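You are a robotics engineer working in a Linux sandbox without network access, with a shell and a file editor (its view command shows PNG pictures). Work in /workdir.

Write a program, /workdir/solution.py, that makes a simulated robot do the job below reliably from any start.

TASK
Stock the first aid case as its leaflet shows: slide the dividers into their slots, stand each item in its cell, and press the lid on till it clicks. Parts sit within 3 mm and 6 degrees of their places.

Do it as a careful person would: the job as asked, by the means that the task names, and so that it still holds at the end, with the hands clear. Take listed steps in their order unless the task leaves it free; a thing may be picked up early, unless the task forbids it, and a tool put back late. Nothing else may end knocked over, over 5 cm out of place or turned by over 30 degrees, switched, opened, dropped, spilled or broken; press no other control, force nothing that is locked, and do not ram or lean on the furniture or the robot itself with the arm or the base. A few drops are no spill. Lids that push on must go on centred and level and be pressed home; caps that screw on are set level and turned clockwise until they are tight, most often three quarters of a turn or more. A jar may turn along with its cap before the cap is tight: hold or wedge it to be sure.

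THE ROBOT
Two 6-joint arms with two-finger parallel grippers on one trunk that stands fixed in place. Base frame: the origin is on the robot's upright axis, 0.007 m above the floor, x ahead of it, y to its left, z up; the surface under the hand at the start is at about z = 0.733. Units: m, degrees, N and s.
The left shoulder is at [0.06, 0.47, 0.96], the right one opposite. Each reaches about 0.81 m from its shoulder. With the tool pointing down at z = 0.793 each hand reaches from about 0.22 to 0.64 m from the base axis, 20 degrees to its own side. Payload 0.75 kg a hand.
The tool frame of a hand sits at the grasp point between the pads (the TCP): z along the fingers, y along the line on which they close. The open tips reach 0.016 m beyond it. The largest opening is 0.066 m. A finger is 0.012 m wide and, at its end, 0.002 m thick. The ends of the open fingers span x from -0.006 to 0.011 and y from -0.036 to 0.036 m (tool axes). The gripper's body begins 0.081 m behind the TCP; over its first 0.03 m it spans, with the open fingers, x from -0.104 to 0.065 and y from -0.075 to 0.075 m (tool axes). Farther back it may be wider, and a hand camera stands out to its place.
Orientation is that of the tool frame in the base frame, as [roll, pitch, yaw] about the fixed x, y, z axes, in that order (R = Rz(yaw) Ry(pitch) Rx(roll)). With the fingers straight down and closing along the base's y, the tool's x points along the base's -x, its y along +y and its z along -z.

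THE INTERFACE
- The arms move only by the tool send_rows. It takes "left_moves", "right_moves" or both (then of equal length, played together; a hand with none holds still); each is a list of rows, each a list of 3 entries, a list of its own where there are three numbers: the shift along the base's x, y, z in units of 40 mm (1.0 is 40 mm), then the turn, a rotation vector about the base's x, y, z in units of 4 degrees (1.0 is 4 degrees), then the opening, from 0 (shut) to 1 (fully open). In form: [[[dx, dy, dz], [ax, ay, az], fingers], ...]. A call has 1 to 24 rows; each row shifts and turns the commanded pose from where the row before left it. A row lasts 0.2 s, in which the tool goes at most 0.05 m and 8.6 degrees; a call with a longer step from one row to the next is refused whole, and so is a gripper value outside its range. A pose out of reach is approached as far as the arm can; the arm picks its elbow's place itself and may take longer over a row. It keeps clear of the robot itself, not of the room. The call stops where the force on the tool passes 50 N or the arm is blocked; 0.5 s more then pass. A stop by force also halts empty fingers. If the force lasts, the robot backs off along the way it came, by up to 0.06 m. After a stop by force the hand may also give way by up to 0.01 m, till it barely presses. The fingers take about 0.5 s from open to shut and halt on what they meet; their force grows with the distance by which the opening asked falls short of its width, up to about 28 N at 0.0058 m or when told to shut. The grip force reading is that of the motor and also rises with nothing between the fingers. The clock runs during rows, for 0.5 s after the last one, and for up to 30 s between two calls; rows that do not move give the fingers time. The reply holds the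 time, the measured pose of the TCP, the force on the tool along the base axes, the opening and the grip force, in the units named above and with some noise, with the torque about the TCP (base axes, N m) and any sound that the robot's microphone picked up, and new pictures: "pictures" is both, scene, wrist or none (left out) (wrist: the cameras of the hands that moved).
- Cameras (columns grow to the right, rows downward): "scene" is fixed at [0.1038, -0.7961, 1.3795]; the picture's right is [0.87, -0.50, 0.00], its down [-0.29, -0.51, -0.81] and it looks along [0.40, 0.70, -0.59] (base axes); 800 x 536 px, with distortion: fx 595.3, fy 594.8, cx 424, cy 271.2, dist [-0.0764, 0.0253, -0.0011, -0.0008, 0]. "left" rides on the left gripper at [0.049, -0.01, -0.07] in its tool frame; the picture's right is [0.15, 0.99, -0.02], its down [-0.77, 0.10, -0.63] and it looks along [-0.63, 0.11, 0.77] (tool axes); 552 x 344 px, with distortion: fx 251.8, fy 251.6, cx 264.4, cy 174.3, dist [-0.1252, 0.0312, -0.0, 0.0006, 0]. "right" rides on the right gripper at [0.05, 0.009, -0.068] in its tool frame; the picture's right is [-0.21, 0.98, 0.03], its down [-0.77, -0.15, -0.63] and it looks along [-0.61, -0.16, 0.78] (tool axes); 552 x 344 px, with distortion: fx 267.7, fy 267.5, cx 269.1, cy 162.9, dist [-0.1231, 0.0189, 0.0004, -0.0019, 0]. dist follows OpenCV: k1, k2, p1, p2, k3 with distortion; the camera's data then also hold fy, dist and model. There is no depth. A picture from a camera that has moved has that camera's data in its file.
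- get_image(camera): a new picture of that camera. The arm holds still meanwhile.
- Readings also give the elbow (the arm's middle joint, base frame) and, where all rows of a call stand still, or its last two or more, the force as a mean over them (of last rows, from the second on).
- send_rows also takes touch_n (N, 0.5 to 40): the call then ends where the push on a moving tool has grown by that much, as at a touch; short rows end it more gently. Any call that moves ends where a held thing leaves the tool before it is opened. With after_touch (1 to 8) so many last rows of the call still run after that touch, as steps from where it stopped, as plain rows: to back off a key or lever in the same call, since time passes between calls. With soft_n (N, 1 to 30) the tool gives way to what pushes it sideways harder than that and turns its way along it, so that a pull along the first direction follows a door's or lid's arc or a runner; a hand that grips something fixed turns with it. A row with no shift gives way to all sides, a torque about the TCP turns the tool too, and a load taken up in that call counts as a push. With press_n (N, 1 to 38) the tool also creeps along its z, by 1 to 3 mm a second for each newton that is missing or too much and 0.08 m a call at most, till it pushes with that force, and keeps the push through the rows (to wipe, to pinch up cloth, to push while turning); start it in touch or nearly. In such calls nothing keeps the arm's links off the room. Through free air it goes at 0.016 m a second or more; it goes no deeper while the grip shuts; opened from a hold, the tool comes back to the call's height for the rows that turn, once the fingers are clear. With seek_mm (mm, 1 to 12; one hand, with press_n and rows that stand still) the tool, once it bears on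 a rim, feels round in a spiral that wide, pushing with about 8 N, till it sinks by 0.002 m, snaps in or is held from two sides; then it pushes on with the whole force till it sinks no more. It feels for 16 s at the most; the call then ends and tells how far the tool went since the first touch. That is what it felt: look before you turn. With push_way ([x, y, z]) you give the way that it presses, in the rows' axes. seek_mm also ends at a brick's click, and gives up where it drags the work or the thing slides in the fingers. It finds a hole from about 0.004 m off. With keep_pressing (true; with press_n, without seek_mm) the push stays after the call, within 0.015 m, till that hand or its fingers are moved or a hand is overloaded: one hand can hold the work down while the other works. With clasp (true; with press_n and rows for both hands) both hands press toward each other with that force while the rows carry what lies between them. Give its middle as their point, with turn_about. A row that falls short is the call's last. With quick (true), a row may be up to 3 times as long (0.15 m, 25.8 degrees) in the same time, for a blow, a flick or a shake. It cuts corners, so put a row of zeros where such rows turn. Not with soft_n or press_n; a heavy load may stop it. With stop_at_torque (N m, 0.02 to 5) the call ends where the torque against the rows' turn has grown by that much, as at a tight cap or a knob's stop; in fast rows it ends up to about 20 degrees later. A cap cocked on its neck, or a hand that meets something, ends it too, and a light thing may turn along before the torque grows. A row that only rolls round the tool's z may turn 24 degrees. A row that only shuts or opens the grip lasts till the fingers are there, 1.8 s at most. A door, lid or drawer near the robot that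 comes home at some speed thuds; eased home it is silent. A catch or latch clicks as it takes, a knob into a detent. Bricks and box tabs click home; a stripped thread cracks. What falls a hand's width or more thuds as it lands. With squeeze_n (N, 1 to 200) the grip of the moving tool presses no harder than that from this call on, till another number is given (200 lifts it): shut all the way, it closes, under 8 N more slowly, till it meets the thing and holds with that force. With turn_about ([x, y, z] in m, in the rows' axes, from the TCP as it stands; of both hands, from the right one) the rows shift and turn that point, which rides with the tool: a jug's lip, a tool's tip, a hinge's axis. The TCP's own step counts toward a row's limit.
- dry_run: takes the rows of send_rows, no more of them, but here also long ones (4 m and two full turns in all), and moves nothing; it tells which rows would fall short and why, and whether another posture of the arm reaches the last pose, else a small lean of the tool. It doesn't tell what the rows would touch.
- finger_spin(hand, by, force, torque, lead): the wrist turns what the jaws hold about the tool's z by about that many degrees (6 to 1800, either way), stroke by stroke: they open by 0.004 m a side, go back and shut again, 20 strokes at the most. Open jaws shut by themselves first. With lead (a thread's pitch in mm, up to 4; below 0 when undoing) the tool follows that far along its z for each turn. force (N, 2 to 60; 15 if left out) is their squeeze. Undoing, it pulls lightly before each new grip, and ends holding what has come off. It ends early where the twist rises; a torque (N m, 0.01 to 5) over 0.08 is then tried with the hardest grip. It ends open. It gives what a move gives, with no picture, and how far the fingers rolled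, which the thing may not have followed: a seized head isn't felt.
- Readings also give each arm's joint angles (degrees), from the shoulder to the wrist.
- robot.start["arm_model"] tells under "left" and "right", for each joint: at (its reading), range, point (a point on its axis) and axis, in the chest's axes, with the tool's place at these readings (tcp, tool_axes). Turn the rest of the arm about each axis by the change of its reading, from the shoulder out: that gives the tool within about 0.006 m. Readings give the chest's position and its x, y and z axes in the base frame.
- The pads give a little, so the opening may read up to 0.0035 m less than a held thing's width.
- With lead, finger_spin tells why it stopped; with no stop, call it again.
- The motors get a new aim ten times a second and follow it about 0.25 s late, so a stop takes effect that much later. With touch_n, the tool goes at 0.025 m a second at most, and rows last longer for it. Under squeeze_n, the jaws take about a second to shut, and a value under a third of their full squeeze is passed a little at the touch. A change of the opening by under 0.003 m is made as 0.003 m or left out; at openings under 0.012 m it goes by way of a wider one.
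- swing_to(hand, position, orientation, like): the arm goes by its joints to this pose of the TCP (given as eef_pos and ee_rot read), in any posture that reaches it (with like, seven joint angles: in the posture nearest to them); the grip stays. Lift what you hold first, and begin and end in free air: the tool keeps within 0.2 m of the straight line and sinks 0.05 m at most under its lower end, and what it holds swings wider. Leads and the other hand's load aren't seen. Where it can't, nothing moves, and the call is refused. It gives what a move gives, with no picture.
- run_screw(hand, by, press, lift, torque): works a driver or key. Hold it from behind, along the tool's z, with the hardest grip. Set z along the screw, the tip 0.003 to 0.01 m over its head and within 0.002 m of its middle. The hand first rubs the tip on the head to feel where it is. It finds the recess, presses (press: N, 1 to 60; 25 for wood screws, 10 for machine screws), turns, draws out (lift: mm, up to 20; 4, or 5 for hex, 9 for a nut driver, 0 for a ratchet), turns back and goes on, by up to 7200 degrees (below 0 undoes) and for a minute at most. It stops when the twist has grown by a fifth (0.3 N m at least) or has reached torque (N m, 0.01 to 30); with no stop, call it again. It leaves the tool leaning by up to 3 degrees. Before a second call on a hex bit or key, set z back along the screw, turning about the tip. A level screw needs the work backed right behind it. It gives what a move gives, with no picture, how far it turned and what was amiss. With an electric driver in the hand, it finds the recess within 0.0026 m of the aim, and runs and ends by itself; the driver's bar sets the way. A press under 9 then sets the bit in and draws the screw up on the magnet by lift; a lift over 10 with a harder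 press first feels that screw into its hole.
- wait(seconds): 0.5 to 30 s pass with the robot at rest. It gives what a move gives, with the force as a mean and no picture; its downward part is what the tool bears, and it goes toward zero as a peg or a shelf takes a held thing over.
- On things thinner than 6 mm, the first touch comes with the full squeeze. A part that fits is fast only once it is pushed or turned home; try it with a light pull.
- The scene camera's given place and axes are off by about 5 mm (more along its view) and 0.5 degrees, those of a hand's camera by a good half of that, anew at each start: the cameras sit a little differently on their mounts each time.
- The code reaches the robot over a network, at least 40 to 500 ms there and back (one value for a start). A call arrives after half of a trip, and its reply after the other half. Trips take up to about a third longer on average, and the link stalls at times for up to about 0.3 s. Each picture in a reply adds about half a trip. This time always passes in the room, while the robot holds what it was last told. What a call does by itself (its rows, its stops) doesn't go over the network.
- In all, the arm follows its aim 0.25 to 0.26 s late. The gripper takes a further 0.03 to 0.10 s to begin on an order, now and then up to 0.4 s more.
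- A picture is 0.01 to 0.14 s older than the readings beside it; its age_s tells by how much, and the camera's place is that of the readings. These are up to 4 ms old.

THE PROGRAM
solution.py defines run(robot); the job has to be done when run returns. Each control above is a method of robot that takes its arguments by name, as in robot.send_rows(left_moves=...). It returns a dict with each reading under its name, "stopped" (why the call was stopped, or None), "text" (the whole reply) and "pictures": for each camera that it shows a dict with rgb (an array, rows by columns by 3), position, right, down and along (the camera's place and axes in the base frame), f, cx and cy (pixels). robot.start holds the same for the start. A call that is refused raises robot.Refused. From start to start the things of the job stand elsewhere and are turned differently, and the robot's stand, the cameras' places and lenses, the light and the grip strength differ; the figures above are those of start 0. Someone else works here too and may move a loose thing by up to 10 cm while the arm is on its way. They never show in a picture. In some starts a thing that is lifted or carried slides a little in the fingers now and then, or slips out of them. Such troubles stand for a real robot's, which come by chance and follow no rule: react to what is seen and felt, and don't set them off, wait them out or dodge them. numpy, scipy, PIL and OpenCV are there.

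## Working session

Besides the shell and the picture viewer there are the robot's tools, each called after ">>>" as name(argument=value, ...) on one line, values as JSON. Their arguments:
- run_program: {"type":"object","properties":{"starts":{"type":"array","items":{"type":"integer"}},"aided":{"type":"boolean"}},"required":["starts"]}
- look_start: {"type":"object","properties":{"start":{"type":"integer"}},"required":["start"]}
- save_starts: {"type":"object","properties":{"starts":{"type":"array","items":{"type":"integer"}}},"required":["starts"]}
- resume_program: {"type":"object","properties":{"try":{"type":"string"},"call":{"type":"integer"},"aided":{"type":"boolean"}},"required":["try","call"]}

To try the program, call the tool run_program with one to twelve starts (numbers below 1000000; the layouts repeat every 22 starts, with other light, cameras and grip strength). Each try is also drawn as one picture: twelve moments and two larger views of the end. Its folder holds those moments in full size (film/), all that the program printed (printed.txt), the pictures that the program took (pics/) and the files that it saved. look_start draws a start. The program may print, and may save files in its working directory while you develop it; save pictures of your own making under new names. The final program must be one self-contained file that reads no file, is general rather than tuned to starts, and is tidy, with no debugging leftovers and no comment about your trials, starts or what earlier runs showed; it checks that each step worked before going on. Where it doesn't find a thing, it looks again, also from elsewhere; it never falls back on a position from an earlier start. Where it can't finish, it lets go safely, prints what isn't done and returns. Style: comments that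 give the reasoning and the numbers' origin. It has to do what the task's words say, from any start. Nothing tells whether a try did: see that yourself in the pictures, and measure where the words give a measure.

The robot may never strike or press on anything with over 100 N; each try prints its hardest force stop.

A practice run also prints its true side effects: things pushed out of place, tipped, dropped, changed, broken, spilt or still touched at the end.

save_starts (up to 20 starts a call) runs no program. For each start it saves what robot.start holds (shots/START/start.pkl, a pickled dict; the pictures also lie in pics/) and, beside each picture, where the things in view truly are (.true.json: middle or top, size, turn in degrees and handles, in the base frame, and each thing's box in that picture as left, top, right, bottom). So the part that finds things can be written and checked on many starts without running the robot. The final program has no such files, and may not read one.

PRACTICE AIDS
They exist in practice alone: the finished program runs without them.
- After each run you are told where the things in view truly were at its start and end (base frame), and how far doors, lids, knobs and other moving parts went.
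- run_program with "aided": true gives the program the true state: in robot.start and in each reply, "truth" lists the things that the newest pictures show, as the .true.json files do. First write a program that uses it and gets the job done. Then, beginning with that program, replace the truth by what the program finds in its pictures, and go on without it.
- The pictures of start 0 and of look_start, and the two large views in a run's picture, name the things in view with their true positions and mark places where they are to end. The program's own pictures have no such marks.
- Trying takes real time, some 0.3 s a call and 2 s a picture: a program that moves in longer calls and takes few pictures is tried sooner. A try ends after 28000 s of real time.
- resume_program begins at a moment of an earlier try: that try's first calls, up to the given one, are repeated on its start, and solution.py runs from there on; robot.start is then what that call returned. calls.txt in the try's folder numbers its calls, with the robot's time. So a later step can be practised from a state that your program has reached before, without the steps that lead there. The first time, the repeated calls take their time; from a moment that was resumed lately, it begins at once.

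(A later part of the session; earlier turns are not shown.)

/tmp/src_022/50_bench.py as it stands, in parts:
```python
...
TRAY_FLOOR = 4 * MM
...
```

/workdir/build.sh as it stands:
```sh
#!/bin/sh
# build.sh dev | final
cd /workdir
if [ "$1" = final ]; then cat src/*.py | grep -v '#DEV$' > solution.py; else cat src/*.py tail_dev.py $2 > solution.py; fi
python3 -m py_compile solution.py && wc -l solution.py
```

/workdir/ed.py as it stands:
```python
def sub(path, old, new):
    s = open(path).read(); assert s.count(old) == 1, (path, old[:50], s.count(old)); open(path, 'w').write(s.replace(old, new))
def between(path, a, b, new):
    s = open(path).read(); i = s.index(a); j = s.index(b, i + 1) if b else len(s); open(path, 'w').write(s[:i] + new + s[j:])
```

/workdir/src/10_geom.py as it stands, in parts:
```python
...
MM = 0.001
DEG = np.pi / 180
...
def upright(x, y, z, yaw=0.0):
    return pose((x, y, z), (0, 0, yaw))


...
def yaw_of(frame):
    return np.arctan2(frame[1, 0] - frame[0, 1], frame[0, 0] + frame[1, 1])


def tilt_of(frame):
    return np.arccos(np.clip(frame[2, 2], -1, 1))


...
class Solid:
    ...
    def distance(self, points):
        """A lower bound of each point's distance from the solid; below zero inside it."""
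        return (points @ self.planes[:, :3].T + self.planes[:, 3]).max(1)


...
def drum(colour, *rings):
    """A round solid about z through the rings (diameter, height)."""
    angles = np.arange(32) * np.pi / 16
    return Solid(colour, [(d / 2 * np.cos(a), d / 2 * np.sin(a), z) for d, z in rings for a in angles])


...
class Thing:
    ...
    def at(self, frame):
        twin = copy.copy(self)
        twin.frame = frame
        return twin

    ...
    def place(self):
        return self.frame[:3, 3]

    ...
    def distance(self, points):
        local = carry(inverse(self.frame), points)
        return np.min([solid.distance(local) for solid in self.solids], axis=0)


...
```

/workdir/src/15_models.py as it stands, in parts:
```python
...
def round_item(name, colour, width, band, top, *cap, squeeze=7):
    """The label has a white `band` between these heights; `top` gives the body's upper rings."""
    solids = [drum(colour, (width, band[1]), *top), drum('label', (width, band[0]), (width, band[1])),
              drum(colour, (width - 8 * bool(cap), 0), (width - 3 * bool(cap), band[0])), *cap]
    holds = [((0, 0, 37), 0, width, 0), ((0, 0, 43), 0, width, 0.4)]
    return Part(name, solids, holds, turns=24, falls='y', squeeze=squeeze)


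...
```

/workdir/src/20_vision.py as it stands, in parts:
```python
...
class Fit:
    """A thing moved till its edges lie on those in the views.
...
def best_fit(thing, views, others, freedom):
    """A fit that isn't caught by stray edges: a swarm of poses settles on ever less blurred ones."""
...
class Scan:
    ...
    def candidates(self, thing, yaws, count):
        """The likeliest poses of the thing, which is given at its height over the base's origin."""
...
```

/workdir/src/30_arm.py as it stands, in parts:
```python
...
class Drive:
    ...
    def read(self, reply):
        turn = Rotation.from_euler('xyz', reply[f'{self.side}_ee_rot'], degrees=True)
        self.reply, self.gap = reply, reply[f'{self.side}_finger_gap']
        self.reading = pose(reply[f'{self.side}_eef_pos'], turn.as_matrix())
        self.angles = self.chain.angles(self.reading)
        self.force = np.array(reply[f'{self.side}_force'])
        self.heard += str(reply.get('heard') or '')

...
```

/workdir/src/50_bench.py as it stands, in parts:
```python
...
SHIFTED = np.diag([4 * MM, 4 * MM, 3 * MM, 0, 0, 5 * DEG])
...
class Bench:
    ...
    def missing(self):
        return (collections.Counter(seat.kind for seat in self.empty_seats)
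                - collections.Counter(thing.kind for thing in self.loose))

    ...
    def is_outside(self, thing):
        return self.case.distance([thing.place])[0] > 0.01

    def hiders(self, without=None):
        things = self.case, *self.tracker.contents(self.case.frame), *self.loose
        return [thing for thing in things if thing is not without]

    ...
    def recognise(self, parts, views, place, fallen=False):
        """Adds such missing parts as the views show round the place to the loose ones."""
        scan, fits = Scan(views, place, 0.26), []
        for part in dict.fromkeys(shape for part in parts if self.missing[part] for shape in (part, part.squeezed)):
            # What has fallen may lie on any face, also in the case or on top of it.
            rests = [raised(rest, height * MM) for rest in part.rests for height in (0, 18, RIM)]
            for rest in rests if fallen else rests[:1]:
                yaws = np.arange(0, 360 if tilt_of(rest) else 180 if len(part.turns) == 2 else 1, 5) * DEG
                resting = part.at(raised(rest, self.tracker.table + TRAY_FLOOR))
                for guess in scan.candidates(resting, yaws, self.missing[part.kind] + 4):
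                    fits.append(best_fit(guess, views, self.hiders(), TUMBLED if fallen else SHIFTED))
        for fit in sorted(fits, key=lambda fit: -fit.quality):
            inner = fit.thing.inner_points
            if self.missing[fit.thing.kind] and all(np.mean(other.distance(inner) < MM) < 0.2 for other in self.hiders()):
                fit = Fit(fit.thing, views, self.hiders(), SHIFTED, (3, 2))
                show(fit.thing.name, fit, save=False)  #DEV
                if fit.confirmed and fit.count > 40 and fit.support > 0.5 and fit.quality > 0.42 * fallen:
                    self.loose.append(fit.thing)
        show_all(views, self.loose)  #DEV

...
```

```bash
cd /workdir && cat src/60_job.py
```

```text
# ----------------------------------------------------------------------------
# The job
# ----------------------------------------------------------------------------

# By how much a held part may be off, about the fingers' ends, if it has stayed as gripped and if it hasn't.
UNMOVED = np.array([0.7, 0.4, 0.7, 0.6, 0.8, 0.8]) * spread(MM, DEG)
SLID = np.array([3, 0.4, 3, 2, 4, 1.5]) * spread(MM, DEG)
IN_SEAT = np.diag([3 * MM, 3 * MM, 0.7 * MM, 1 * DEG, 1 * DEG, 3 * DEG])
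TOLERANCE = 3 * MM


def sits(fit, seat, allowed):
    """Whether the part is seen so near its seat, and a degree inside the six that the task allows."""
    x, y, z = fit.thing.middle - seat.middle
    turn = wrap(yaw_of(fit.thing.frame), np.pi) if len(seat.turns) == 2 else 0
    return (fit.confirmed and np.linalg.norm([x, y, max(z, 0)]) < allowed      # nothing sinks into the floor
            and np.hypot(tilt_of(fit.thing.frame), turn) < 5 * DEG)


class Job(Bench):
    def __init__(self, robot):
        super().__init__(robot)
        self.tries = collections.Counter()      # for each seat
        self.stations = {}                      # where the case was left for each arm's stage of the work
        self.taken_from = None                  # the poses of part and tool at the last grip

    def bring_case(self):
        """Slides the case to where the next stage is easy: the dividers, or the items and the lid."""
        seats = [seat for seat in self.empty_seats if seat.kind is DIVIDER] or self.empty_seats
        tasks = [(self.left if seat.kind in ITEMS else self.right, seat) for seat in seats]
        last = self.stations.get(seats[0].kind is DIVIDER)
        if last is not None and np.abs(carry(last, FOOT) - carry(self.case.frame, FOOT)).max() < 0.02:
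            return
        # A touch on their tray topples the dividers, so it is given a wider berth.
        berth = self.trays[0].at(pose((0, 7 * MM * (seats[0].kind is DIVIDER), 0)) @ self.trays[0].frame)
        obstacles = Terrain(0, [*self.trays, berth, *self.leaflet, *filter(self.is_outside, self.loose)])
        for _ in range(5):
            station = plan_station(self.case, tasks, obstacles, self.borders)
            way = [] if station is None else plan_slide(self.case.frame, station, obstacles)
            if way: note('station', brief(station), 'room', obstacles.room(np.array([self.case.frame, *way]), FOOT) / MM)  #DEV
            terrain = self.terrain(without=self.case)
            while way and np.isinf((move := plan_haul(self.free_arms, self.case, way, terrain)).cost):
                del way[-2:]
            if not way:
                break
            self.slide_case(move, way)
            self.find_case()
            note('   now', brief(self.case.frame))  #DEV
        self.stations[seats[0].kind is DIVIDER] = self.case.frame

    def slide_case(self, move, way):
        """The case twists in the fingers and the arm trails, so each leg starts from a new sighting."""
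        arm, grip = move.arm, inverse(self.case.frame) @ move.origin @ move.grip
        note('slide', arm.side, brief(self.case.frame), brief(way[-1]), 'grip', grip[:3, 3] / MM, 'cost %.1f' % move.cost)  #DEV
        arm.opening = move.opening
        self.travel(arm, raised(self.case.frame @ grip, 0.05), pictures='wrist', squeeze_n=CASE.squeeze)
        seen = self.sight_case(arm.view())
        if seen is None:
            return
        tool = seen @ grip
        arm.move(raised(tool, 0.025), pace=0.012)
        if arm.feel(tool):
            arm.grip(CASE.squeeze)
            note('   gap', arm.gap)  #DEV
            for goal in way + way[-1:]:
                tool = goal @ inverse(raised(self.case.frame, goal[2, 3] - self.tracker.table)) @ tool
                if arm.gap < 2 * MM or not arm.chain.reaches(tool):
                    break
                moved = arm.move(tool, pace=0.008, free=False, stride=5 * MM, pictures='wrist')
                self.tracker.doubt(4 * MM, 3 * DEG, arm.tool @ inverse(grip))
                if self.sight_case(arm.view()) is None or not moved or arm.miss(tool).max() > 0.015:
                    break
                grip = inverse(self.case.frame) @ arm.tool
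                note('   leg', mmdeg(step_to(goal, self.case.frame))[[0, 1, 5]], mmdeg(step_to(tool, arm.tool)))  #DEV
            arm.relax()
            arm.release()
        self.tracker.doubt(0.01, 5 * DEG)
        arm.move(raised(arm.tool, 0.045), pace=0.015)

    def direct_move(self, seat):
        """The move that brings the handiest part of its kind to the seat; None if there is no such part."""
        return min((plan_move(self.arms, thing, self.case.frame @ seat.frame, self.terrain(thing))
                    for thing in self.loose if thing.kind is seat.kind), key=lambda move: move.cost, default=None)

    def next_seat(self):
        """The first empty one; but an item that is hemmed in on the table waits till others have made room."""
        def blocked(seat):
            move = self.direct_move(seat)
            return move and np.isinf(move.cost) and self.is_outside(move.thing)

        seats = list(itertools.takewhile(lambda seat: seat.kind in ITEMS, self.empty_seats))
        if not seats or len(self.free_arms) < 2:
            return self.empty_seats[0]
        return next(itertools.filterfalse(blocked, seats), min(seats, key=lambda seat: self.tries[seat]))

    def choose(self, seat):
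        """The next move toward the seat, by way of a stop on the table if the part needs a new grip."""
        goal, move = self.case.frame @ seat.frame, self.direct_move(seat)
        if move is None:
            raise Stuck(f'the {seat.name} is not to be found')
        if move.cost > 13:      # more than two easy moves would cost
            others = [*self.hiders(move.thing), *self.leaflet]
            places = itertools.islice(free_places(self.tracker.table, self.trays, others, self.borders), 8)
            stops = [upright(*place, yaw * DEG) @ rest
                     for place in places for yaw in range(0, 360, 45) for rest in move.thing.rests]
            room = Terrain(0, others).room(np.reshape(stops, (-1, 4, 4)), skin_of(move.thing.solids, 10 * MM))
            move = plan_move(self.arms, move.thing, goal, self.terrain(move.thing), np.array(stops)[room > 8 * MM])
        if np.isinf(move.cost):
            self.loose.remove(move.thing)
            raise Mishap(f'no grip takes the {seat.name} to its place')
        return move

    def sight_loose(self, thing, view):
        fit = best_fit(thing, [view], self.hiders(), NUDGED)
        show('before', fit)  #DEV
        note('   shift', mmdeg(step_to(thing.frame, fit.thing.frame)))  #DEV
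        if not fit.confirmed:
            raise Mishap(f'the {thing.name} is not where it was')
        return fit.thing

    def take(self, move):
        """Picks the part up, after a look at it past the fingers and another from just above it."""
        arm, thing = move.arm, move.thing
        grip, tool = inverse(thing.frame) @ move.origin @ move.grip, move.origin @ move.grip
        note('take', thing.name, arm.side, brief(move.origin), 'cost %.1f' % (move.cost - 3), 'tip', carry(move.grip, TIP) / MM, 'axis', move.grip[:3, 2] * 100)  #DEV
        rise = carry(thing.frame, thing.corners)[:, 2].max() - carry(tool, TIP)[2] + 8 * MM
        arm.opening = OPEN
        aside = np.sign(arm.mount[1, 3]) * (OPEN - move.opening) / 2
        terrain, skin = self.terrain(), arm.skin(OPEN)
        peeks = [raised(tool @ pose((30 * MM, aside, -back * MM)), up * MM)
                 for up in range(0, 100, 10) for back in (60, 90)]
        peek = next((peek for peek in peeks if terrain.clearance(peek, skin)[0] > 0.01), peeks[-1])
        self.travel(arm, peek, pictures='wrist', squeeze_n=CASE.squeeze)
        self.loose.remove(thing)
        thing = self.sight_loose(thing, arm.view())
        tool, arm.opening = thing.frame @ grip, move.opening
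        arm.move(raised(tool, max(rise + 16 * MM, arm.tool[2, 3] - tool[2, 3])), pace=0.02)
        arm.move(raised(tool, rise), pace=0.012, pictures='wrist')
        tool = self.sight_loose(thing, arm.view()).frame @ grip
        arm.settle(raised(tool, rise), 2 * MM, 4 * MM)
        if not arm.feel(tool):
            raise Mishap(f'the fingers met something at the {thing.name}')
        arm.settle(tool, 2 * MM)
        # A divider that is pushed, snatched or lifted briskly jolts its tray, and the others fall.
        delicate = thing.kind is DIVIDER
        if delicate:
            arm.centre(tool, 0.45 * MM)
        for squeeze in [5] * delicate + [thing.squeeze]:
            arm.grip(squeeze)
        note('   gap %.1f' % (arm.gap / MM), arm.reply[arm.side + '_gripper_force'])  #DEV
        if not 0.4 * move.width < arm.gap < move.width + 6 * MM:
            raise Mishap(f'the fingers missed the {thing.name}')
        self.taken_from, arm.clamp = (tool @ inverse(move.grip), tool), arm.gap
        arm.held = thing.kind.squeezed.at(pose((inverse(arm.tool) @ tool)[:3, 3] * [1, 0, 1]) @ inverse(move.grip))
        arm.bear(thing.weight)
        if delicate:
            arm.move(raised(arm.tool, 0.014), pace=0.004, stride=2 * MM)
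        arm.move(raised(tool, 0.04), pace=0.012, free=thing.kind is not LID)
        if thing.kind is LID:
            arm.draw_in()

    def sight_held(self, view):
        """Measures how the part sits in the fingers, where it may have slid down or swung.

        One view leaves some doubt, so a greater change is believed only if it fits clearly better.
        """
        arm, axes, hiders = view.arm, view.tool[:3, :3], self.hiders()
        if arm.held.soft:       # its dent varies more than its place does
            return
        guess = arm.held.at(view.tool @ arm.held.frame)
        freedom = linalg.block_diag(axes, axes)
        freedom[:3, 3:] = np.cross(axes.T, guess.place - carry(view.tool, TIP)).T
        fits = [(Fit(guess, [view], hiders, freedom * UNMOVED, (4, 3, 2)), 0.1 * (guess.kind in ITEMS)),
                (best_fit(guess, [view], hiders, freedom * SLID), 0)]
        if fits[1][0].support < 0.6:
            frames = [raised(guess.frame, -drop * MM) for drop in (8, 16, 24, 32)]
            frames += [view.tool @ pose(TIP + (0, 0, z * MM), (0, turn * DEG, 0)) @ pose(-TIP) @ arm.held.frame
                       for turn in range(-30, 31, 10) for z in (0, 8)]
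            fits += [(best_fit(guess.at(frame), [view], hiders, 1.5 * freedom * SLID), -0.1) for frame in frames]
        fit = max(fits, key=lambda entry: entry[0].merit + entry[1])[0]
        show('held', fit)  #DEV
        note('   in hand', mmdeg(step_to(np.eye(4), inverse(guess.frame) @ fit.thing.frame)))  #DEV
        if fit.confirmed:
            arm.held = arm.held.at(inverse(view.tool) @ fit.thing.frame)

    def vantage(self, arm, tool):
        """A pose near this one, turned alike, from which much of the case shows past the hand and its load."""
        steps = np.linspace(-1, 1, 7) * (0.09 + arm.held.size[1] * 0.6)
        shifts = np.array(list(itertools.product(steps, steps, (0.012, 0.05))))
        tools = np.array([pose(shift) @ tool for shift in shifts])
        usable = (arm.chain.slack(tools) > 0) & (self.terrain().clearance(tools, arm.skin(arm.gap)) > 0.01)
        costs = np.sum((shifts / 0.15) ** 2, 1) + strain(arm, 2 * arm.held.weight, tools)
        view, best = copy.copy(arm.last_view), (np.inf, raised(tool, 0.012))
        view.gap = arm.gap
        for cost, tool in sorted(zip(costs[usable], tools[usable]), key=lambda entry: entry[0]):
            if cost + 0.2 < best[0]:
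                view.refresh(tool)
                outline = Outline(view, self.case, [*self.hiders(self.case), arm.held.sign.at(tool @ arm.held.frame)])
                best = min(best, (cost + 150 / (outline.count + 1), tool), key=lambda entry: entry[0])
        return best[1]

    def hover(self, arm, seat, target):
        """Brings the held part to the target over its seat, and returns the case's pose as seen from there."""
        for number in range(4):
            self.travel(arm, self.vantage(arm, self.case.frame @ target @ inverse(arm.held.frame)), pictures='wrist')
            self.sight_held(arm.view())
            case = self.sight_case(arm.last_view)
            if case is None and number % 2 == 0:        # the other hand has a free view
                self.find_case()
                self.bring_case()
                continue
            case = self.case.frame if case is None else case
            if not self.has_room(arm, raised(case @ seat @ inverse(arm.held.frame), 8 * MM)):
                break
            self.travel(arm, case @ target @ inverse(arm.held.frame), pace=0.02, pictures='wrist')
            if (case := self.sight_both(arm.view(), case)) is not None:
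                return case
        raise Mishap(f'the {arm.held.name} cannot be put in as it is held')

    def sight_both(self, view, case):
        """Refines the case's pose by what little shows of it; None if it or the held part has shifted."""
        arm, before = view.arm, view.arm.held
        self.sight_held(view)
        part = arm.held.sign.at(view.tool @ arm.held.frame)
        fit = best_fit(CASE.at(case), [view], [*self.tracker.contents(case), part], 0.3 * JOLTED)
        show('near', fit)  #DEV
        compare(part, fit.thing.frame)  #DEV
        if np.linalg.norm(arm.held.middle - before.middle) > 4 * MM or fit.support < 0.35 and fit.count > 60:
            note('SHIFTED')  #DEV
            arm.held = before
            return None
        return fit.thing.frame if fit.support > 0.5 and fit.count > 40 else case

    def slide_in(self, arm, seat):
        """A divider has 0.6 mm of play lengthwise and no lead-in, which is less than the arm errs.

        So it goes in by one corner, is drawn against that end of the slot, and is then set level.
        """
        def tilted(end, angle, inward, upward):
            corner = np.array([0, end * DIVIDER.size[1] / 2, 0])
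            shift = np.array([0, end * (0.65 - inward), RIM - FLOOR + upward]) * MM
            return seat @ pose(corner + shift, (-end * angle * DEG, 0, 0)) @ pose(-corner)

        def ease(end):
            """The corner on the camera's side goes first, unless the other is easier to reach."""
            slack = arm.chain.slack(self.case.frame @ tilted(end, 8, 0, 0) @ inverse(arm.held.frame))
            return min(slack, 0), end * arm.held.frame[0, 1]

        def sunk():
            return RIM * MM - carry(inverse(case) @ arm.tool @ arm.held.frame, DIVIDER.corners)[:, 2].min()

        for inward in (2.7, 4, 1.5, 2.7, 5):
            end = max((1, -1), key=ease)
            case = self.hover(arm, seat, tilted(end, 8, inward, 9))
            tools = [case @ tilted(end, *step) @ inverse(arm.held.frame) for step in (
                (8, inward, 4), (8, inward, -9), (7, inward - 4, -12), (0, inward - 4.5, -16), (0, 0, -31))]
            arm.move(tools[0], pace=0.01)
            arm.settle(tools[0], 1.5 * MM, 4 * MM)
            arm.move(tools[1], pace=0.006, free=False)
            note('   corner %.1f' % (sunk() / MM), mmdeg(step_to(tools[1], arm.tool)))  #DEV
            if sunk() > 3 * MM:
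                arm.move(*tools[2:4], pace=0.004, free=False)
                note('   half %.1f' % (sunk() / MM), mmdeg(step_to(tools[3], arm.tool)))  #DEV
                if sunk() > 9 * MM:
                    arm.move(tools[4], pace=0.008, free=False)
                    note('   down %.1f' % (sunk() / MM), mmdeg(step_to(tools[4], arm.tool)))  #DEV
                    return
            arm.move(raised(arm.tool, sunk() + 15 * MM), pace=0.008, free=False)
        raise Mishap('the divider does not go into its slot')

    def stand_in(self, arm, seat):
        """Lowers the item in stages from above its neighbours, with a last look when it is in its cell.

        It is taken right to the floor, as a bottle that falls by only 2 mm rocks out of place.
        """
        for _ in range(3):
            case = self.hover(arm, seat, raised(seat, 80 * MM))
            tool = case @ seat @ inverse(arm.held.frame)
            arm.move(raised(tool, 76 * MM), pace=0.012)
            stages = (54, 'none'), (35, 'none'), (15, 'wrist')
            if all(arm.feel(raised(tool, height * MM), pictures=pictures) for height, pictures in stages):
                if (case := self.sight_both(arm.view(), case)) is not None:
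                    down = raised(case @ seat @ inverse(arm.held.frame), -2 * MM)
                    arm.feel(down, pace=0.006)
                    arm.settle(down, 0.9 * MM, 3 * MM, free=False)
                    if arm.miss(down)[1] < 9 * MM:
                        return
            arm.move(raised(tool, 90 * MM), pace=0.012, free=False)
        raise Mishap(f'the {arm.held.name} does not go into its cell')

    def put_on(self, arm, seat):
        """The lid fits as closely, so it is hooked over one corner, drawn against it and set level.

        That corner goes down by half of the 9 mm from the rim to the flange, lest it catch outside the flange.
        """
        def tilted(share, outward, upward):
            corner, shift = np.array([0.128, 0.067, 0]), np.array([outward, outward, upward]) * MM
            return seat @ pose(corner + shift, share * DEG * np.array([-3, 1.6, 0])) @ pose(-corner)

        arm.heard = ''
        for outward, height in ((2.2, 4), (3.5, 4), (1.2, 2), (2.2, 5.5)):
            case = self.hover(arm, seat, raised(seat, 62 * MM))
            high, round_items, over, hooked, *rest = (case @ tilted(*step) @ inverse(arm.held.frame) for step in (
                (0, 0, 57), (0, 0, 34), (1, outward, 14), (1, outward, height),
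                (1, -2, height - 1), (0, -1.5, -1), (0, 0, -4)))
            arm.move(high, pace=0.012)
            if arm.feel(round_items) and arm.feel(over):
                arm.settle(over, 1.5 * MM, 2 * MM)
                arm.feel(hooked, pace=0.005)
                arm.settle(hooked, 1.5 * MM, 2.5 * MM, free=False)
                for tool in rest:
                    note('   lid', mmdeg(step_to(np.eye(4), inverse(case @ seat) @ arm.tool @ arm.held.frame)), arm.force)  #DEV
                    arm.feel(tool, pace=0.005)
                note('   lid', mmdeg(step_to(np.eye(4), inverse(case @ seat) @ arm.tool @ arm.held.frame)), arm.force)  #DEV
                if np.all(arm.miss(rest[-1]) < (6 * MM, 11 * MM)):      # its edge is past the rim
                    arm.press((12, 22, 29, 34, 38, 41, 44), until=lambda: arm.clicked)
            if arm.clicked:
                return
            note('LID FAILED')  #DEV
            arm.move(high, pace=0.008, free=False)
            self.check_items()
        raise Mishap('the lid does not click home')

    def set_down(self, arm, frame):
        """Puts the held part down at this pose on the table."""
        note('SET DOWN', brief(frame))  #DEV
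        tool = frame @ inverse(arm.held.frame)
        self.travel(arm, raised(tool, 0.04))
        for height in (0.015, -0.001):
            arm.feel(raised(tool, height), pace=0.006)
        self.loose.append(self.let_go(arm).at(frame))

    @staticmethod
    def let_go(arm):
        part = arm.held
        arm.release()
        arm.move(raised(arm.tool, 0.04), pace=0.01)
        return part

    def inspect(self, arm, seats, distance, allowed):
        """Checks that the parts sit well, by more views where in doubt. Those that don't are loose again.

        One view errs by up to 1.5 mm, three by half of that.
        """
        views, fits = [], {}
        place = carry(self.case.frame, np.mean([seat.middle for seat in seats], 0))
        for view in self.looks(arm, place, distance, ((25, 30, -30), (15, -45, 15), (35, 0, 30))):
            if (case := self.sight_case(view)) is None:
                self.find_case()
                continue
            view.refresh(inverse(case) @ view.tool)
            views.append(view)
            for seat in seats:
                others = [CASE.at(np.eye(4)), *(part for other, part in self.seated.items() if other is not seat)]
                fits[seat] = best_fit(self.seated[seat], views, others, IN_SEAT)
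                show('after', fits[seat])  #DEV
                note('   SEAT', seat.name, mmdeg(np.r_[fits[seat].thing.middle - seat.middle, step_to(self.seated[seat].frame, fits[seat].thing.frame)[3:]]), 's%.2f c%.2f' % (fits[seat].support, fits[seat].colouring))  #DEV
                compare(fits[seat].thing.at(case @ fits[seat].thing.frame), case)  #DEV
            seats = [seat for seat in seats if not sits(fits[seat], seat, allowed - 0.35 * MM * (3 - len(views)))]
            if not seats:
                return
        for seat in filter(fits.get, seats):
            if (fit := fits[seat]).confirmed or fit.quality < 0.2:
                note('UNSEATED', seat.name)  #DEV
                del self.seated[seat]
            if fit.confirmed:
                self.loose.append(fit.thing.at(self.case.frame @ fit.thing.frame))
                if sits(fit, seat, TOLERANCE) and np.isinf(self.direct_move(seat).cost):    # it will do, and must
                    self.loose.pop()
                    self.seated[seat] = fit.thing

    def check_items(self):
        """Makes sure that none has been pushed aside since it was put in."""
        items = [seat for seat in self.seats if seat.kind in ITEMS]
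        most_tries = max(self.tries[seat] for seat in items)
        self.inspect(self.free_arms[0], items, 0.28, min(TOLERANCE, (2.2 + 0.2 * most_tries) * MM))
        if not all(seat in self.seated for seat in items):
            raise Mishap(f'the {self.empty_seats[0].name} has shifted in its cell')

    def stock(self, seat):
        """Moves one part to the seat or toward it."""
        self.free_hands()
        self.search(self.at_work[0].tool[:3, 3])
        self.unseen = []
        self.bring_case()
        if seat.kind is LID:
            self.check_items()
        move = self.choose(seat)
        target = inverse(self.case.frame) @ move.goal
        move.arm.tried += [move.origin @ move.grip, move.goal @ move.grip]
        self.take(move)
        if move.last:
            {DIVIDER: self.slide_in, LID: self.put_on}.get(seat.kind, self.stand_in)(move.arm, target)
            self.seated[seat] = self.let_go(move.arm).at(target)
            # The lid's snap can shift a part by a millimetre, so at first less is allowed than the task does.
            if seat.kind is not LID:
                self.inspect(move.arm, [seat], 0.2, min(TOLERANCE, (1.8 + 0.2 * self.tries[seat]) * MM))
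        else:
            self.set_down(move.arm, move.goal)

    def put_back(self, arm):
        """Where it was taken. If it has swung too far for that, the hand goes back as it came."""
        frame, tool = self.taken_from
        if not self.has_room(arm, raised(frame, 8 * MM) @ inverse(arm.held.frame)):
            feet = [carry(stand, arm.held.corners)[:, 2].min() for stand in (frame, tool @ arm.held.frame)]
            frame = raised(tool, max(0, feet[0] - feet[1])) @ arm.held.frame
        self.set_down(arm, frame)

    def free_hands(self):
        """Puts back what a hand holds, and lifts the fingers clear."""
        for arm in self.arms:
            if arm.held:
                self.put_back(arm)
            elif arm.tool[2, 3] < self.tracker.table + 0.11:
                self.let_go(arm)

    def work(self):
        if self.seats: self.survey = bool  #DEV
        if not any(attempt(self.survey) for _ in range(3)):
            raise Stuck('the things on the table cannot be made out')
        while self.empty_seats:
            checkpoint(self)  #DEV
            seat = self.next_seat()
            self.tries[seat] += 1
            if self.tries[seat] > 10:
                raise Stuck(f'the {seat.name} would not go into its place')
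            if self.tries[seat] == 1:
                self.left.tried, self.right.tried = [], []
            if self.tries[seat] % 3 == 0:       # another place for the case may help
                self.stations.clear()
            attempt(self.stock, seat)


def attempt(step, *arguments):
    """Whether the step gets through without a mishap."""
    try:
        step(*arguments)
    except Mishap as mishap:
        note('MISHAP', mishap)  #DEV
        print(f'Trying again, as {mishap}.')
        return False
    return True


def run(robot):
    job = Job(robot)
    job = restore(job, robot)  #DEV
    try:
        job.work()
        print('The case is stocked and its lid has clicked home.')
    except Stuck as trouble:
        left = ', '.join(seat.name for seat in job.empty_seats) or 'everything'
        print(f'Not done, as {trouble}. Still to be put in place: {left}.')
        with contextlib.suppress(Stuck):
            job.free_hands()
    for arm in list(job.at_work):
        with contextlib.suppress(Stuck):
            job.park(arm)
```

```bash
cd /workdir && cat tail_dev.py && ls runs | tail -20 && grep -n "divider" runs/045_start91/log.txt | head -30
```

```text
# ---- development only ----
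import os, pickle, time, traceback
np.set_printoptions(precision=1, suppress=True, linewidth=220)
class Dev:
    calls = 0; shots = 0; log = None; truth = {}; t = 0; pics = 0; fits = []
def note(*a):
    Dev.log = Dev.log or open('log.txt', 'w')
    print('%3d' % Dev.calls, *a, file=Dev.log, flush=True)
def brief(F):
    return '(%.1f %.1f %.1f y%.1f t%.1f)' % (*F[:3, 3] / MM, yaw_of(F) / DEG, tilt_of(F) / DEG)
def mmdeg(step):
    return step / spread(MM, DEG)
def overlay(view, things, others=()):
    im = cv2.resize(view.raw[..., ::-1].copy(), None, fx=1.5, fy=1.5, interpolation=cv2.INTER_CUBIC)
    for t in things:
        o = Outline(view, t, [x for x in [*things, *others] if x is not t])
        for u in (o.pixels if o.count else []): cv2.circle(im, tuple(np.round((u + .5) * 1.5 - .5).astype(int).tolist()), 1, (0, 255, 0) if t.colour in ('orange', 'red', 'pink') else (0, 0, 255), -1)
    return im
def show(tag, fit, save=True):
    note('   fit', tag, brief(fit.thing.frame), 's%.2f c%.2f n%d' % (fit.support, fit.colouring, fit.count))
    for v in fit.views:
        if not hasattr(v, 'png'): v.png = cv2.imencode('.png', v.raw)[1]
    Dev.fits.append(dict(call=Dev.calls, tag=tag, name=fit.thing.name, frame=fit.thing.frame, guess=fit.guess, support=fit.support, others=[(t.name, t.frame) for t in fit.others], truth=Dev.truth,
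        views=[dict(png=v.png, side=v.arm.side, white=v.arm.white, mount=v.arm.mount, tool=v.tool, gap=v.gap, focal=v.focal, centre=v.centre, distortion=v.distortion) for v in fit.views]))
    if save:
        for v in fit.views[-2:]:
            Dev.shots += 1; cv2.imwrite('d%03d_%03d_%s.jpg' % (Dev.calls, Dev.shots, tag.split()[0]), overlay(v, [fit.thing], fit.others))
def show_all(views, things):
    for v in views:
        Dev.shots += 1; cv2.imwrite('d%03d_%03d_all.jpg' % (Dev.calls, Dev.shots), overlay(v, things))
class Saver(pickle.Pickler):
    def persistent_id(self, o):
        if isinstance(o, Tap): return 'robot'
        if isinstance(o, type) and globals().get(o.__name__) is o: return o.__name__
        return SHARED.get(id(o))
SHARED = {id(getattr(p, k) if k else p): (i, k) for i, p in enumerate([CASE, DIVIDER, LID, *ITEMS, ITEMS[6].squeezed]) for k in ('', 'solids', 'grips', 'widths', 'drawbacks')}
SAME = lambda part: part
def checkpoint(job):
    Dev.job = job
    note('CHECKPOINT', len(job.empty_seats), 'cpu %.0f' % time.process_time())
    Saver(open('state%d.pkl' % Dev.calls, 'wb')).dump(job)
    if len(job.empty_seats) <= STOP_AT: raise Stuck('stop')
STOP_AT = int(open('/workdir/stop_at.txt').read())
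def restore(job, robot):
    if robot.start['t'] < .5: return job
    import glob
    for folder, call in (l.split() for l in open('/workdir/resume.txt')):
        class Loader(pickle.Unpickler):
            def persistent_load(self, k):
                if k == 'robot': return robot
                if isinstance(k, str): return globals()[k]
                p = [CASE, DIVIDER, LID, *ITEMS, ITEMS[6].squeezed][k[0]]
                return getattr(p, k[1]) if k[1] else p
        old = Loader(open(f'/workdir/runs/{folder}/state{call}.pkl', 'rb')).load()
        if all(np.linalg.norm(a.reading[:3, 3] - b.reading[:3, 3]) < .004 for a, b in zip(old.arms, job.arms)):
            Dev.calls = int(call); note('restored', folder, call); return old
    raise RuntimeError('no state')
def truth_report():
    T = Dev.truth; c = [t for t in T if t['name'] == 'first aid case']
    if not c: return
    F = upright(*c[0]['centre'][:2], c[0]['foot_top_z'][0], c[0]['yaw'] * DEG); s = ''
    for t in T:
        p = carry(inverse(F), t['centre']) / MM
        if t is not c[0] and abs(p[0]) < 135 and abs(p[1]) < 75: s += ' %s%s/%s' % (t['name'][:3], p.round().astype(int), t.get('tilt'))
    note('   truth', brief(F), s)
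def compare(thing, seen):
    T = Dev.truth; c = [t for t in T if t['name'] == 'first aid case']
    mine = carry(inverse(seen), thing.middle) / MM; rel = inverse(seen) @ thing.frame
    if not c: return
    F = upright(*c[0]['centre'][:2], c[0]['foot_top_z'][0], c[0]['yaw'] * DEG)
    if abs(wrap(yaw_of(F) - yaw_of(seen))) > 2: F = F @ upright(0, 0, 0, np.pi)
    t = min((t for t in T if t is not c[0]), key=lambda t: np.linalg.norm(carry(inverse(F), t['centre']) / MM - mine), default=None)
    if t: note('   truth', t['name'], carry(inverse(F), t['centre']) / MM, 'tilt', t.get('tilt'), 'yaw %.0f' % wrap(t.get('yaw', 0) - yaw_of(F) / DEG, 180), 'mine', mine, 'tilt %.1f yaw %.1f' % (tilt_of(rel) / DEG, wrap(yaw_of(rel) / DEG, 180)))
class Tap:
    def __init__(self, robot):
        self.robot, self.start, self.Refused, self.replies = robot, robot.start, robot.Refused, []
    def __getattr__(self, name):
        def call(**k):
            r = getattr(self.robot, name)(**k); Dev.calls += 1
            c = dict(r); c['pictures'] = {n: {**p, 'rgb': cv2.imencode('.png', np.asarray(p['rgb']))[1]} for n, p in (r.get('pictures') or {}).items()}
            self.replies.append((name, k, c))
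            if r.get('stopped'): note('STOPPED', r['stopped'])
            extra = [l for l in r.get('text', '').split('\n') if not l.startswith(('t:', 'left', 'right', 'chest', 'truth', 'stops so far', 'stopped in'))]
            if extra: note('TEXT', ' / '.join(extra)[:300])
            if 'truth' in r and r['truth']: Dev.truth = r['truth']
            return r
        return call
def final_errors(tap):
    """true offsets from the seats at the end; the case's yaw is refined by the dividers"""
    seats = Dev.job.seats; T = tap.get_image(camera='scene').get('truth')
    if not T or not seats: return
    c = [t for t in T if t['name'] == 'first aid case'][0]
    def errors(F):
        out = []
        for t in T:
            same = [s for s in seats if s.name in t['name'] and t is not c]
            if same: out.append((t['name'], min(((carry(inverse(F), t['centre']) - s.middle) / MM for s in same), key=np.linalg.norm), t))
        return out
    F = min((upright(*c['centre'][:2], c['foot_top_z'][0], (c['yaw'] + d + h) * DEG) for d in np.linspace(-.5, .5, 11) for h in (0, 180)), key=lambda F: sum(min(e @ e, 9) * (1 if 'divider' in n else .1) for n, e, _ in errors(F)))
    note('FINAL', ' '.join('%s%s' % (n[:3], (e[:2].round(1).tolist() if abs(e[2]) < 1.5 else e.round(1).tolist())) + ('y%.0f' % y if 'box' in n and abs(y := wrap(t.get('yaw', 0) - c['yaw'], 180)) > 2 else '') + ('t%s' % t['tilt'] if t.get('tilt') else '') for n, e, t in errors(F) if np.linalg.norm(e) > 1.8 or (t.get('tilt') or 0) > 3 or 'box' in n and abs(wrap(t.get('yaw', 0) - c['yaw'], 180)) > 2).replace(', ', ','))
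plain_run = run
def run(robot):
    tap = Tap(robot)
    try:
        plain_run(tap)
        if type(robot).__name__ != 'Replay': final_errors(tap)
    except Exception:
        note(traceback.format_exc()); print(traceback.format_exc()[-600:])
    if type(robot).__name__ != 'Replay':
        pickle.dump((robot.start, tap.replies), open('replies.pkl', 'wb')); pickle.dump(Dev.fits, open('fits.pkl', 'wb'))
    print('calls', Dev.calls, 'cpu %.0f' % time.process_time())
042_start89
043_start111
044_start100
044_start111
044_start89
044_start90
045_start100
045_start111
045_start90
045_start91
045_start92
045_start93
046_start132
046_start138
046_start142
046_start144
046_start145
046_start148
046_start150
046_start153
31: 22    fit divider (347.0 -428.6 739.1 y83.9 t0.0) s0.87 c0.89 n132
33: 22    fit divider (322.4 -260.0 741.0 y83.9 t0.0) s0.77 c0.89 n148
34: 22    fit divider (354.4 -321.9 741.0 y82.1 t0.0) s0.75 c0.71 n127
35: 22    fit divider (360.2 -295.2 740.6 y85.5 t0.0) s0.75 c0.69 n177
36: 22    fit divider (383.2 -240.1 742.0 y62.7 t0.0) s0.72 c0.65 n182
37: 22    fit divider (343.1 -270.4 736.9 y50.6 t0.0) s0.32 c0.77 n61
38: 22    fit divider (339.5 -201.9 736.9 y44.5 t0.0) s0.42 c0.59 n118
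39: 22    fit divider (744.3 -151.6 736.7 y132.3 t0.0) s0.52 c0.09 n109
40: 22    fit divider (727.2 -178.6 743.6 y149.8 t0.0) s0.50 c0.07 n154
41: 22    fit divider (688.3 -210.3 748.3 y114.3 t0.0) s0.57 c0.07 n173
42: 22    fit divider (717.6 -196.2 745.7 y130.0 t0.0) s0.49 c0.06 n149
43: 22    fit divider (683.1 -162.5 744.4 y128.7 t0.0) s0.41 c0.03 n142
61: 27 missing ['divider', 'divider', 'divider']
63: 27 SEARCH ['divider', 'divider', 'divider'] [365.  259.1 936.5]
65: 30    fit divider (234.6 346.5 741.2 y80.5 t0.0) s0.19 c0.53 n128
66: 30    fit divider (255.4 345.9 739.2 y77.0 t0.0) s0.26 c0.43 n209
67: 30    fit divider (499.3 116.2 739.1 y84.4 t0.0) s0.53 c0.07 n233
68: 30    fit divider (270.7 209.2 740.0 y170.5 t0.0) s0.15 c0.15 n274
69: 30    fit divider (473.0 166.7 726.7 y83.9 t0.0) s0.55 c0.00 n50
70: 30    fit divider (229.8 349.7 767.9 y-105.7 t113.2) s0.35 c0.53 n110
71: 30    fit divider (242.4 348.5 765.8 y-107.5 t114.0) s0.30 c0.52 n176
72: 30    fit divider (239.5 326.9 776.9 y83.0 t6.5) s0.32 c0.55 n201
73: 30    fit divider (264.3 341.9 771.2 y-101.4 t94.0) s0.34 c0.48 n240
74: 30    fit divider (242.5 344.6 773.1 y-103.6 t93.0) s0.33 c0.50 n198
75: 30    fit divider (289.6 305.4 753.6 y171.5 t84.2) s0.30 c0.48 n298
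76: 30    fit divider (299.8 323.7 734.5 y168.0 t91.7) s0.34 c0.38 n293
77: 30    fit divider (296.5 303.9 733.3 y167.0 t88.7) s0.33 c0.40 n295
78: 30    fit divider (235.0 344.3 734.3 y79.7 t11.8) s0.22 c0.59 n137
79: 30    fit divider (267.1 346.3 760.9 y-103.4 t101.2) s0.30 c0.46 n243
80: 30    fit divider (241.4 360.7 738.7 y-102.2 t90.4) s0.22 c0.53 n162
```

```bash
cd /workdir && grep -n "SEARCH\|MISHAP\|missing\| take " runs/045_start91/log.txt | cut -c1-150 | head -40
```

```text
61: 27 missing ['divider', 'divider', 'divider']
63: 27 SEARCH ['divider', 'divider', 'divider'] [365.  259.1 936.5]
97: 30 SEARCH ['divider', 'divider', 'divider'] [ 411.5 -325.3  735.3]
147: 55 take divider right (319.8 -191.7 752.3 y-115.6 t3.2) cost 0.4 tip [ 0.  0. 30.] axis [   0.    0. -100.]
157: 67 MISHAP the fingers missed the divider
159: 69 SEARCH ['divider'] [ 324.7 -190.   837.8]
162: 72 take divider right (347.7 -428.0 741.0 y-95.7 t0.4) cost 0.7 tip [ 0.  0. 30.] axis [ -0.   -8.7 -99.6]
188: 93 take divider right (315.8 -186.9 740.3 y-114.2 t0.0) cost 0.4 tip [ 0.  0. 30.] axis [  0.    8.7 -99.6]
218:118 take divider right (284.7 -316.3 739.9 y-108.2 t0.5) cost 0.6 tip [ 0.  0. 30.] axis [  0.    8.7 -99.6]
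247:142 take divider right (285.5 -411.0 740.5 y-89.5 t0.0) cost 1.1 tip [ 0.  0. 30.] axis [ -0.  -25.9 -96.6]
275:167 take divider right (321.3 -260.7 740.9 y-95.5 t0.4) cost 0.4 tip [ 0.  0. 30.] axis [   0.    0. -100.]
301:186 take divider right (382.8 -241.3 741.3 y-116.8 t1.2) cost 0.3 tip [ 0.  0. 30.] axis [   0.    0. -100.]
332:216 take divider right (359.1 -296.1 739.7 y-94.0 t0.2) cost 1.0 tip [ 0.  0. 30.] axis [   0.    0. -100.]
358:235 take divider right (353.1 -322.9 739.9 y-97.9 t1.0) cost 0.4 tip [ 0.  0. 30.] axis [   0.    0. -100.]
432:276 take elastic bandage left (415.3 375.8 740.4 y-63.3 t0.5) cost 0.5 tip [ 0.  0. 37.] axis [   0.    0. -100.]
456:295 take exam glove box left (576.6 272.5 740.9 y-51.2 t0.0) cost 1.1 tip [ 0.  0. 37.] axis [  8.7   0.  -99.6]
487:313 take iodine bottle left (515.7 396.3 740.0 y-16.1 t0.0) cost 0.6 tip [ 0.  0. 37.] axis [  8.7   0.  -99.6]
517:330 take cotton ball jar left (394.8 209.0 739.8 y-31.7 t0.5) cost 0.5 tip [ 0.  0. 37.] axis [   0.    0. -100.]
548:348 take cold spray can left (408.2 312.9 739.0 y-17.0 t0.3) cost 0.4 tip [ 0.  0. 37.] axis [   0.    0. -100.]
578:365 take alcohol wipe box left (539.7 182.4 739.9 y-120.1 t0.5) cost 1.7 tip [ 0.  0. 48.] axis [   0.    0. -100.]
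608:382 take eye wash bottle left (479.8 331.4 740.1 y-61.7 t0.5) cost 1.9 tip [ 0.  0. 37.] axis [ 34.2   0.  -94. ]
618:392 MISHAP the eye wash bottle has slipped from the fingers
620:392 SEARCH ['eye wash bottle'] [455.4 279.9 913.3]
623:395 take eye wash bottle left (473.2 350.0 738.2 y-17.1 t0.0) cost 1.9 tip [ 0.  0. 37.] axis [-25.9   0.  -96.6]
653:414 take burn gel jar left (495.0 216.4 738.6 y-122.8 t0.7) cost 1.0 tip [ 0.  0. 37.] axis [ 17.4   0.  -98.5]
683:431 take bandage strip box left (449.8 185.6 739.8 y-98.2 t0.4) cost 0.8 tip [ 0.  0. 37.] axis [  8.7   0.  -99.6]
713:448 take gauze pad box left (582.7 347.9 738.5 y-7.5 t0.2) cost 0.6 tip [ 0.  0. 37.] axis [  8.7   0.  -99.6]
776:467 take lid right (489.1 -338.4 738.1 y80.5 t0.4) cost 1.1 tip [ 4.1  0.  68.7] axis [ 34.2   0.  -94. ]
```

```bash
cd /workdir && cat > /tmp/e1.py <<'EOF'
from ed import *
sub('src/50_bench.py', """                for guess in scan.candidates(resting, yaws, self.missing[part.kind] + 4):
""", """                for guess in scan.candidates(resting, yaws, 4 + sum(seat.kind is part.kind for seat in self.seats)):
""")
sub('src/50_bench.py', """            inner = fit.thing.inner_points
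            if self.missing[fit.thing.kind] and all(np.mean(other.distance(inner) < MM) < 0.2 for other in self.hiders()):
                fit = Fit(fit.thing, views, self.hiders(), SHIFTED, (3, 2))
""", """            thing, others = fit.thing, self.hiders()
            if self.missing[thing.kind] and all(np.mean(other.distance(thing.inner_points) < MM) < 0.2 for other in others):
                if self.is_outside(thing) and tilt_of(thing.frame) < 10 * DEG:      # then it stands on the tray
                    standing = upright(*thing.place[:2], self.tracker.table + TRAY_FLOOR, yaw_of(thing.frame))
                    thing = best_fit(thing.at(standing), views, others, SHIFTED).thing if fallen else thing
                fit = Fit(thing, views, others, SHIFTED, (3, 2))
""")
EOF
python3 - <<'EOF'
import sys; sys.path.insert(0,'/workdir')
exec(open('/tmp/e1.py').read())
EOF
grep -n "inner_points" -A6 src/10_geom.py | head -20; ./build.sh dev; awk 'length>120 && !/#DEV$/ {print FILENAME": "FNR": "length}' src/*.py
```

```text
204:    def inner_points(self):
205-        """Points spread through the parts that have the thing's main colour."""
206-        points = self.corners.min(0) + self.size * np.random.default_rng(0).random((1500, 3))
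207-        inside = [solid.distance(points) < 0 for solid in self.solids if solid.colour == self.colour]
208-        return carry(self.frame, points[np.any(inside, 0)])
209-
210-    def outline(self, eye):
2199 solution.py
src/15_models.py: 146: 121
src/50_bench.py: 202: 124
```

```bash
cd /workdir && python3 - <<'EOF'
from ed import *
between('src/50_bench.py', "            thing, others = fit.thing, self.hiders()\n", "                fit = Fit(thing, views, others, SHIFTED, (3, 2))\n", """            thing, inner, others = fit.thing, fit.thing.inner_points, self.hiders()
            if self.missing[thing.kind] and all(np.mean(other.distance(inner) < MM) < 0.2 for other in others):
                if fallen and self.is_outside(thing) and tilt_of(thing.frame) < 10 * DEG:       # it can't float
                    standing = upright(*thing.place[:2], self.tracker.table + TRAY_FLOOR, yaw_of(thing.frame))
                    thing = best_fit(thing.at(standing), views, others, SHIFTED).thing
""")
EOF
cat ed.py; sed -n 186,214p src/50_bench.py; sed -n 140,150p src/15_models.py
```

```text
def sub(path, old, new):
    s = open(path).read(); assert s.count(old) == 1, (path, old[:50], s.count(old)); open(path, 'w').write(s.replace(old, new))
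def between(path, a, b, new):
    s = open(path).read(); i = s.index(a); j = s.index(b, i + 1) if b else len(s); open(path, 'w').write(s[:i] + new + s[j:])
                        return seats
        raise Mishap('the leaflet cannot be read')

    def recognise(self, parts, views, place, fallen=False):
        """Adds such missing parts as the views show round the place to the loose ones."""
        scan, fits = Scan(views, place, 0.26), []
        for part in dict.fromkeys(shape for part in parts if self.missing[part] for shape in (part, part.squeezed)):
            # What has fallen may lie on any face, also in the case or on top of it.
            rests = [raised(rest, height * MM) for rest in part.rests for height in (0, 18, RIM)]
            for rest in rests if fallen else rests[:1]:
                yaws = np.arange(0, 360 if tilt_of(rest) else 180 if len(part.turns) == 2 else 1, 5) * DEG
                resting = part.at(raised(rest, self.tracker.table + TRAY_FLOOR))
                for guess in scan.candidates(resting, yaws, 4 + sum(seat.kind is part.kind for seat in self.seats)):
                    fits.append(best_fit(guess, views, self.hiders(), TUMBLED if fallen else SHIFTED))
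        for fit in sorted(fits, key=lambda fit: -fit.quality):
            thing, inner, others = fit.thing, fit.thing.inner_points, self.hiders()
            if self.missing[thing.kind] and all(np.mean(other.distance(inner) < MM) < 0.2 for other in others):
                if fallen and self.is_outside(thing) and tilt_of(thing.frame) < 10 * DEG:       # it can't float
                    standing = upright(*thing.place[:2], self.tracker.table + TRAY_FLOOR, yaw_of(thing.frame))
                    thing = best_fit(thing.at(standing), views, others, SHIFTED).thing
                fit = Fit(thing, views, others, SHIFTED, (3, 2))
                show(fit.thing.name, fit, save=False)  #DEV
                if fit.confirmed and fit.count > 40 and fit.support > 0.5 and fit.quality > 0.42 * fallen:
                    self.loose.append(fit.thing)
        show_all(views, self.loose)  #DEV

    def survey(self):
        """Finds the case, the leaflet behind it, and the trays with the parts to its right and left."""
        self.trays, self.leaflet, self.loose = [], [], []
ITEMS = [
    carton('exam glove box', 'purple', 65.6, 62),
    carton('gauze pad box', 'green', 65.6, 58),
    carton('bandage strip box', 'red', 16.7, 66),
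    carton('alcohol wipe box', 'yellow', 16.7, 60),
    round_item('burn gel jar', 'pink', 42.3, (6, 14), [(42.3, 40), (41, 42)], drum('pink', (41.8, 42), (41.8, 55.7))),
    round_item('cotton ball jar', 'grey', 42.3, (6, 14), [(42.3, 41), (41, 43)], drum('grey', (41.8, 43), (41.8, 55.7))),
    make_bandage(),
    round_item('cold spray can', 'teal', 40, (6.5, 16.8), [(40, 49), (37, 53)], drum('teal', (38, 53), (38, 72.2))),
    round_item('eye wash bottle', 'blue', 39.6, (5.5, 15.6), [(39.6, 45.6), (33.6, 50.2)],
               drum('blue', (25.6, 50.2), (25.6, 67.9))),
```

```bash
cd /workdir && python3 - <<'EOF'
from ed import *
sub('src/15_models.py', """    round_item('cotton ball jar', 'grey', 42.3, (6, 14), [(42.3, 41), (41, 43)], drum('grey', (41.8, 43), (41.8, 55.7))),
""", """    round_item('cotton ball jar', 'grey', 42.3, (6, 14), [(42.3, 41), (41, 43)],
               drum('grey', (41.8, 43), (41.8, 55.7))),
""")
EOF
./build.sh dev; cat stop_at.txt
```

```text
2200 solution.py
-1
```

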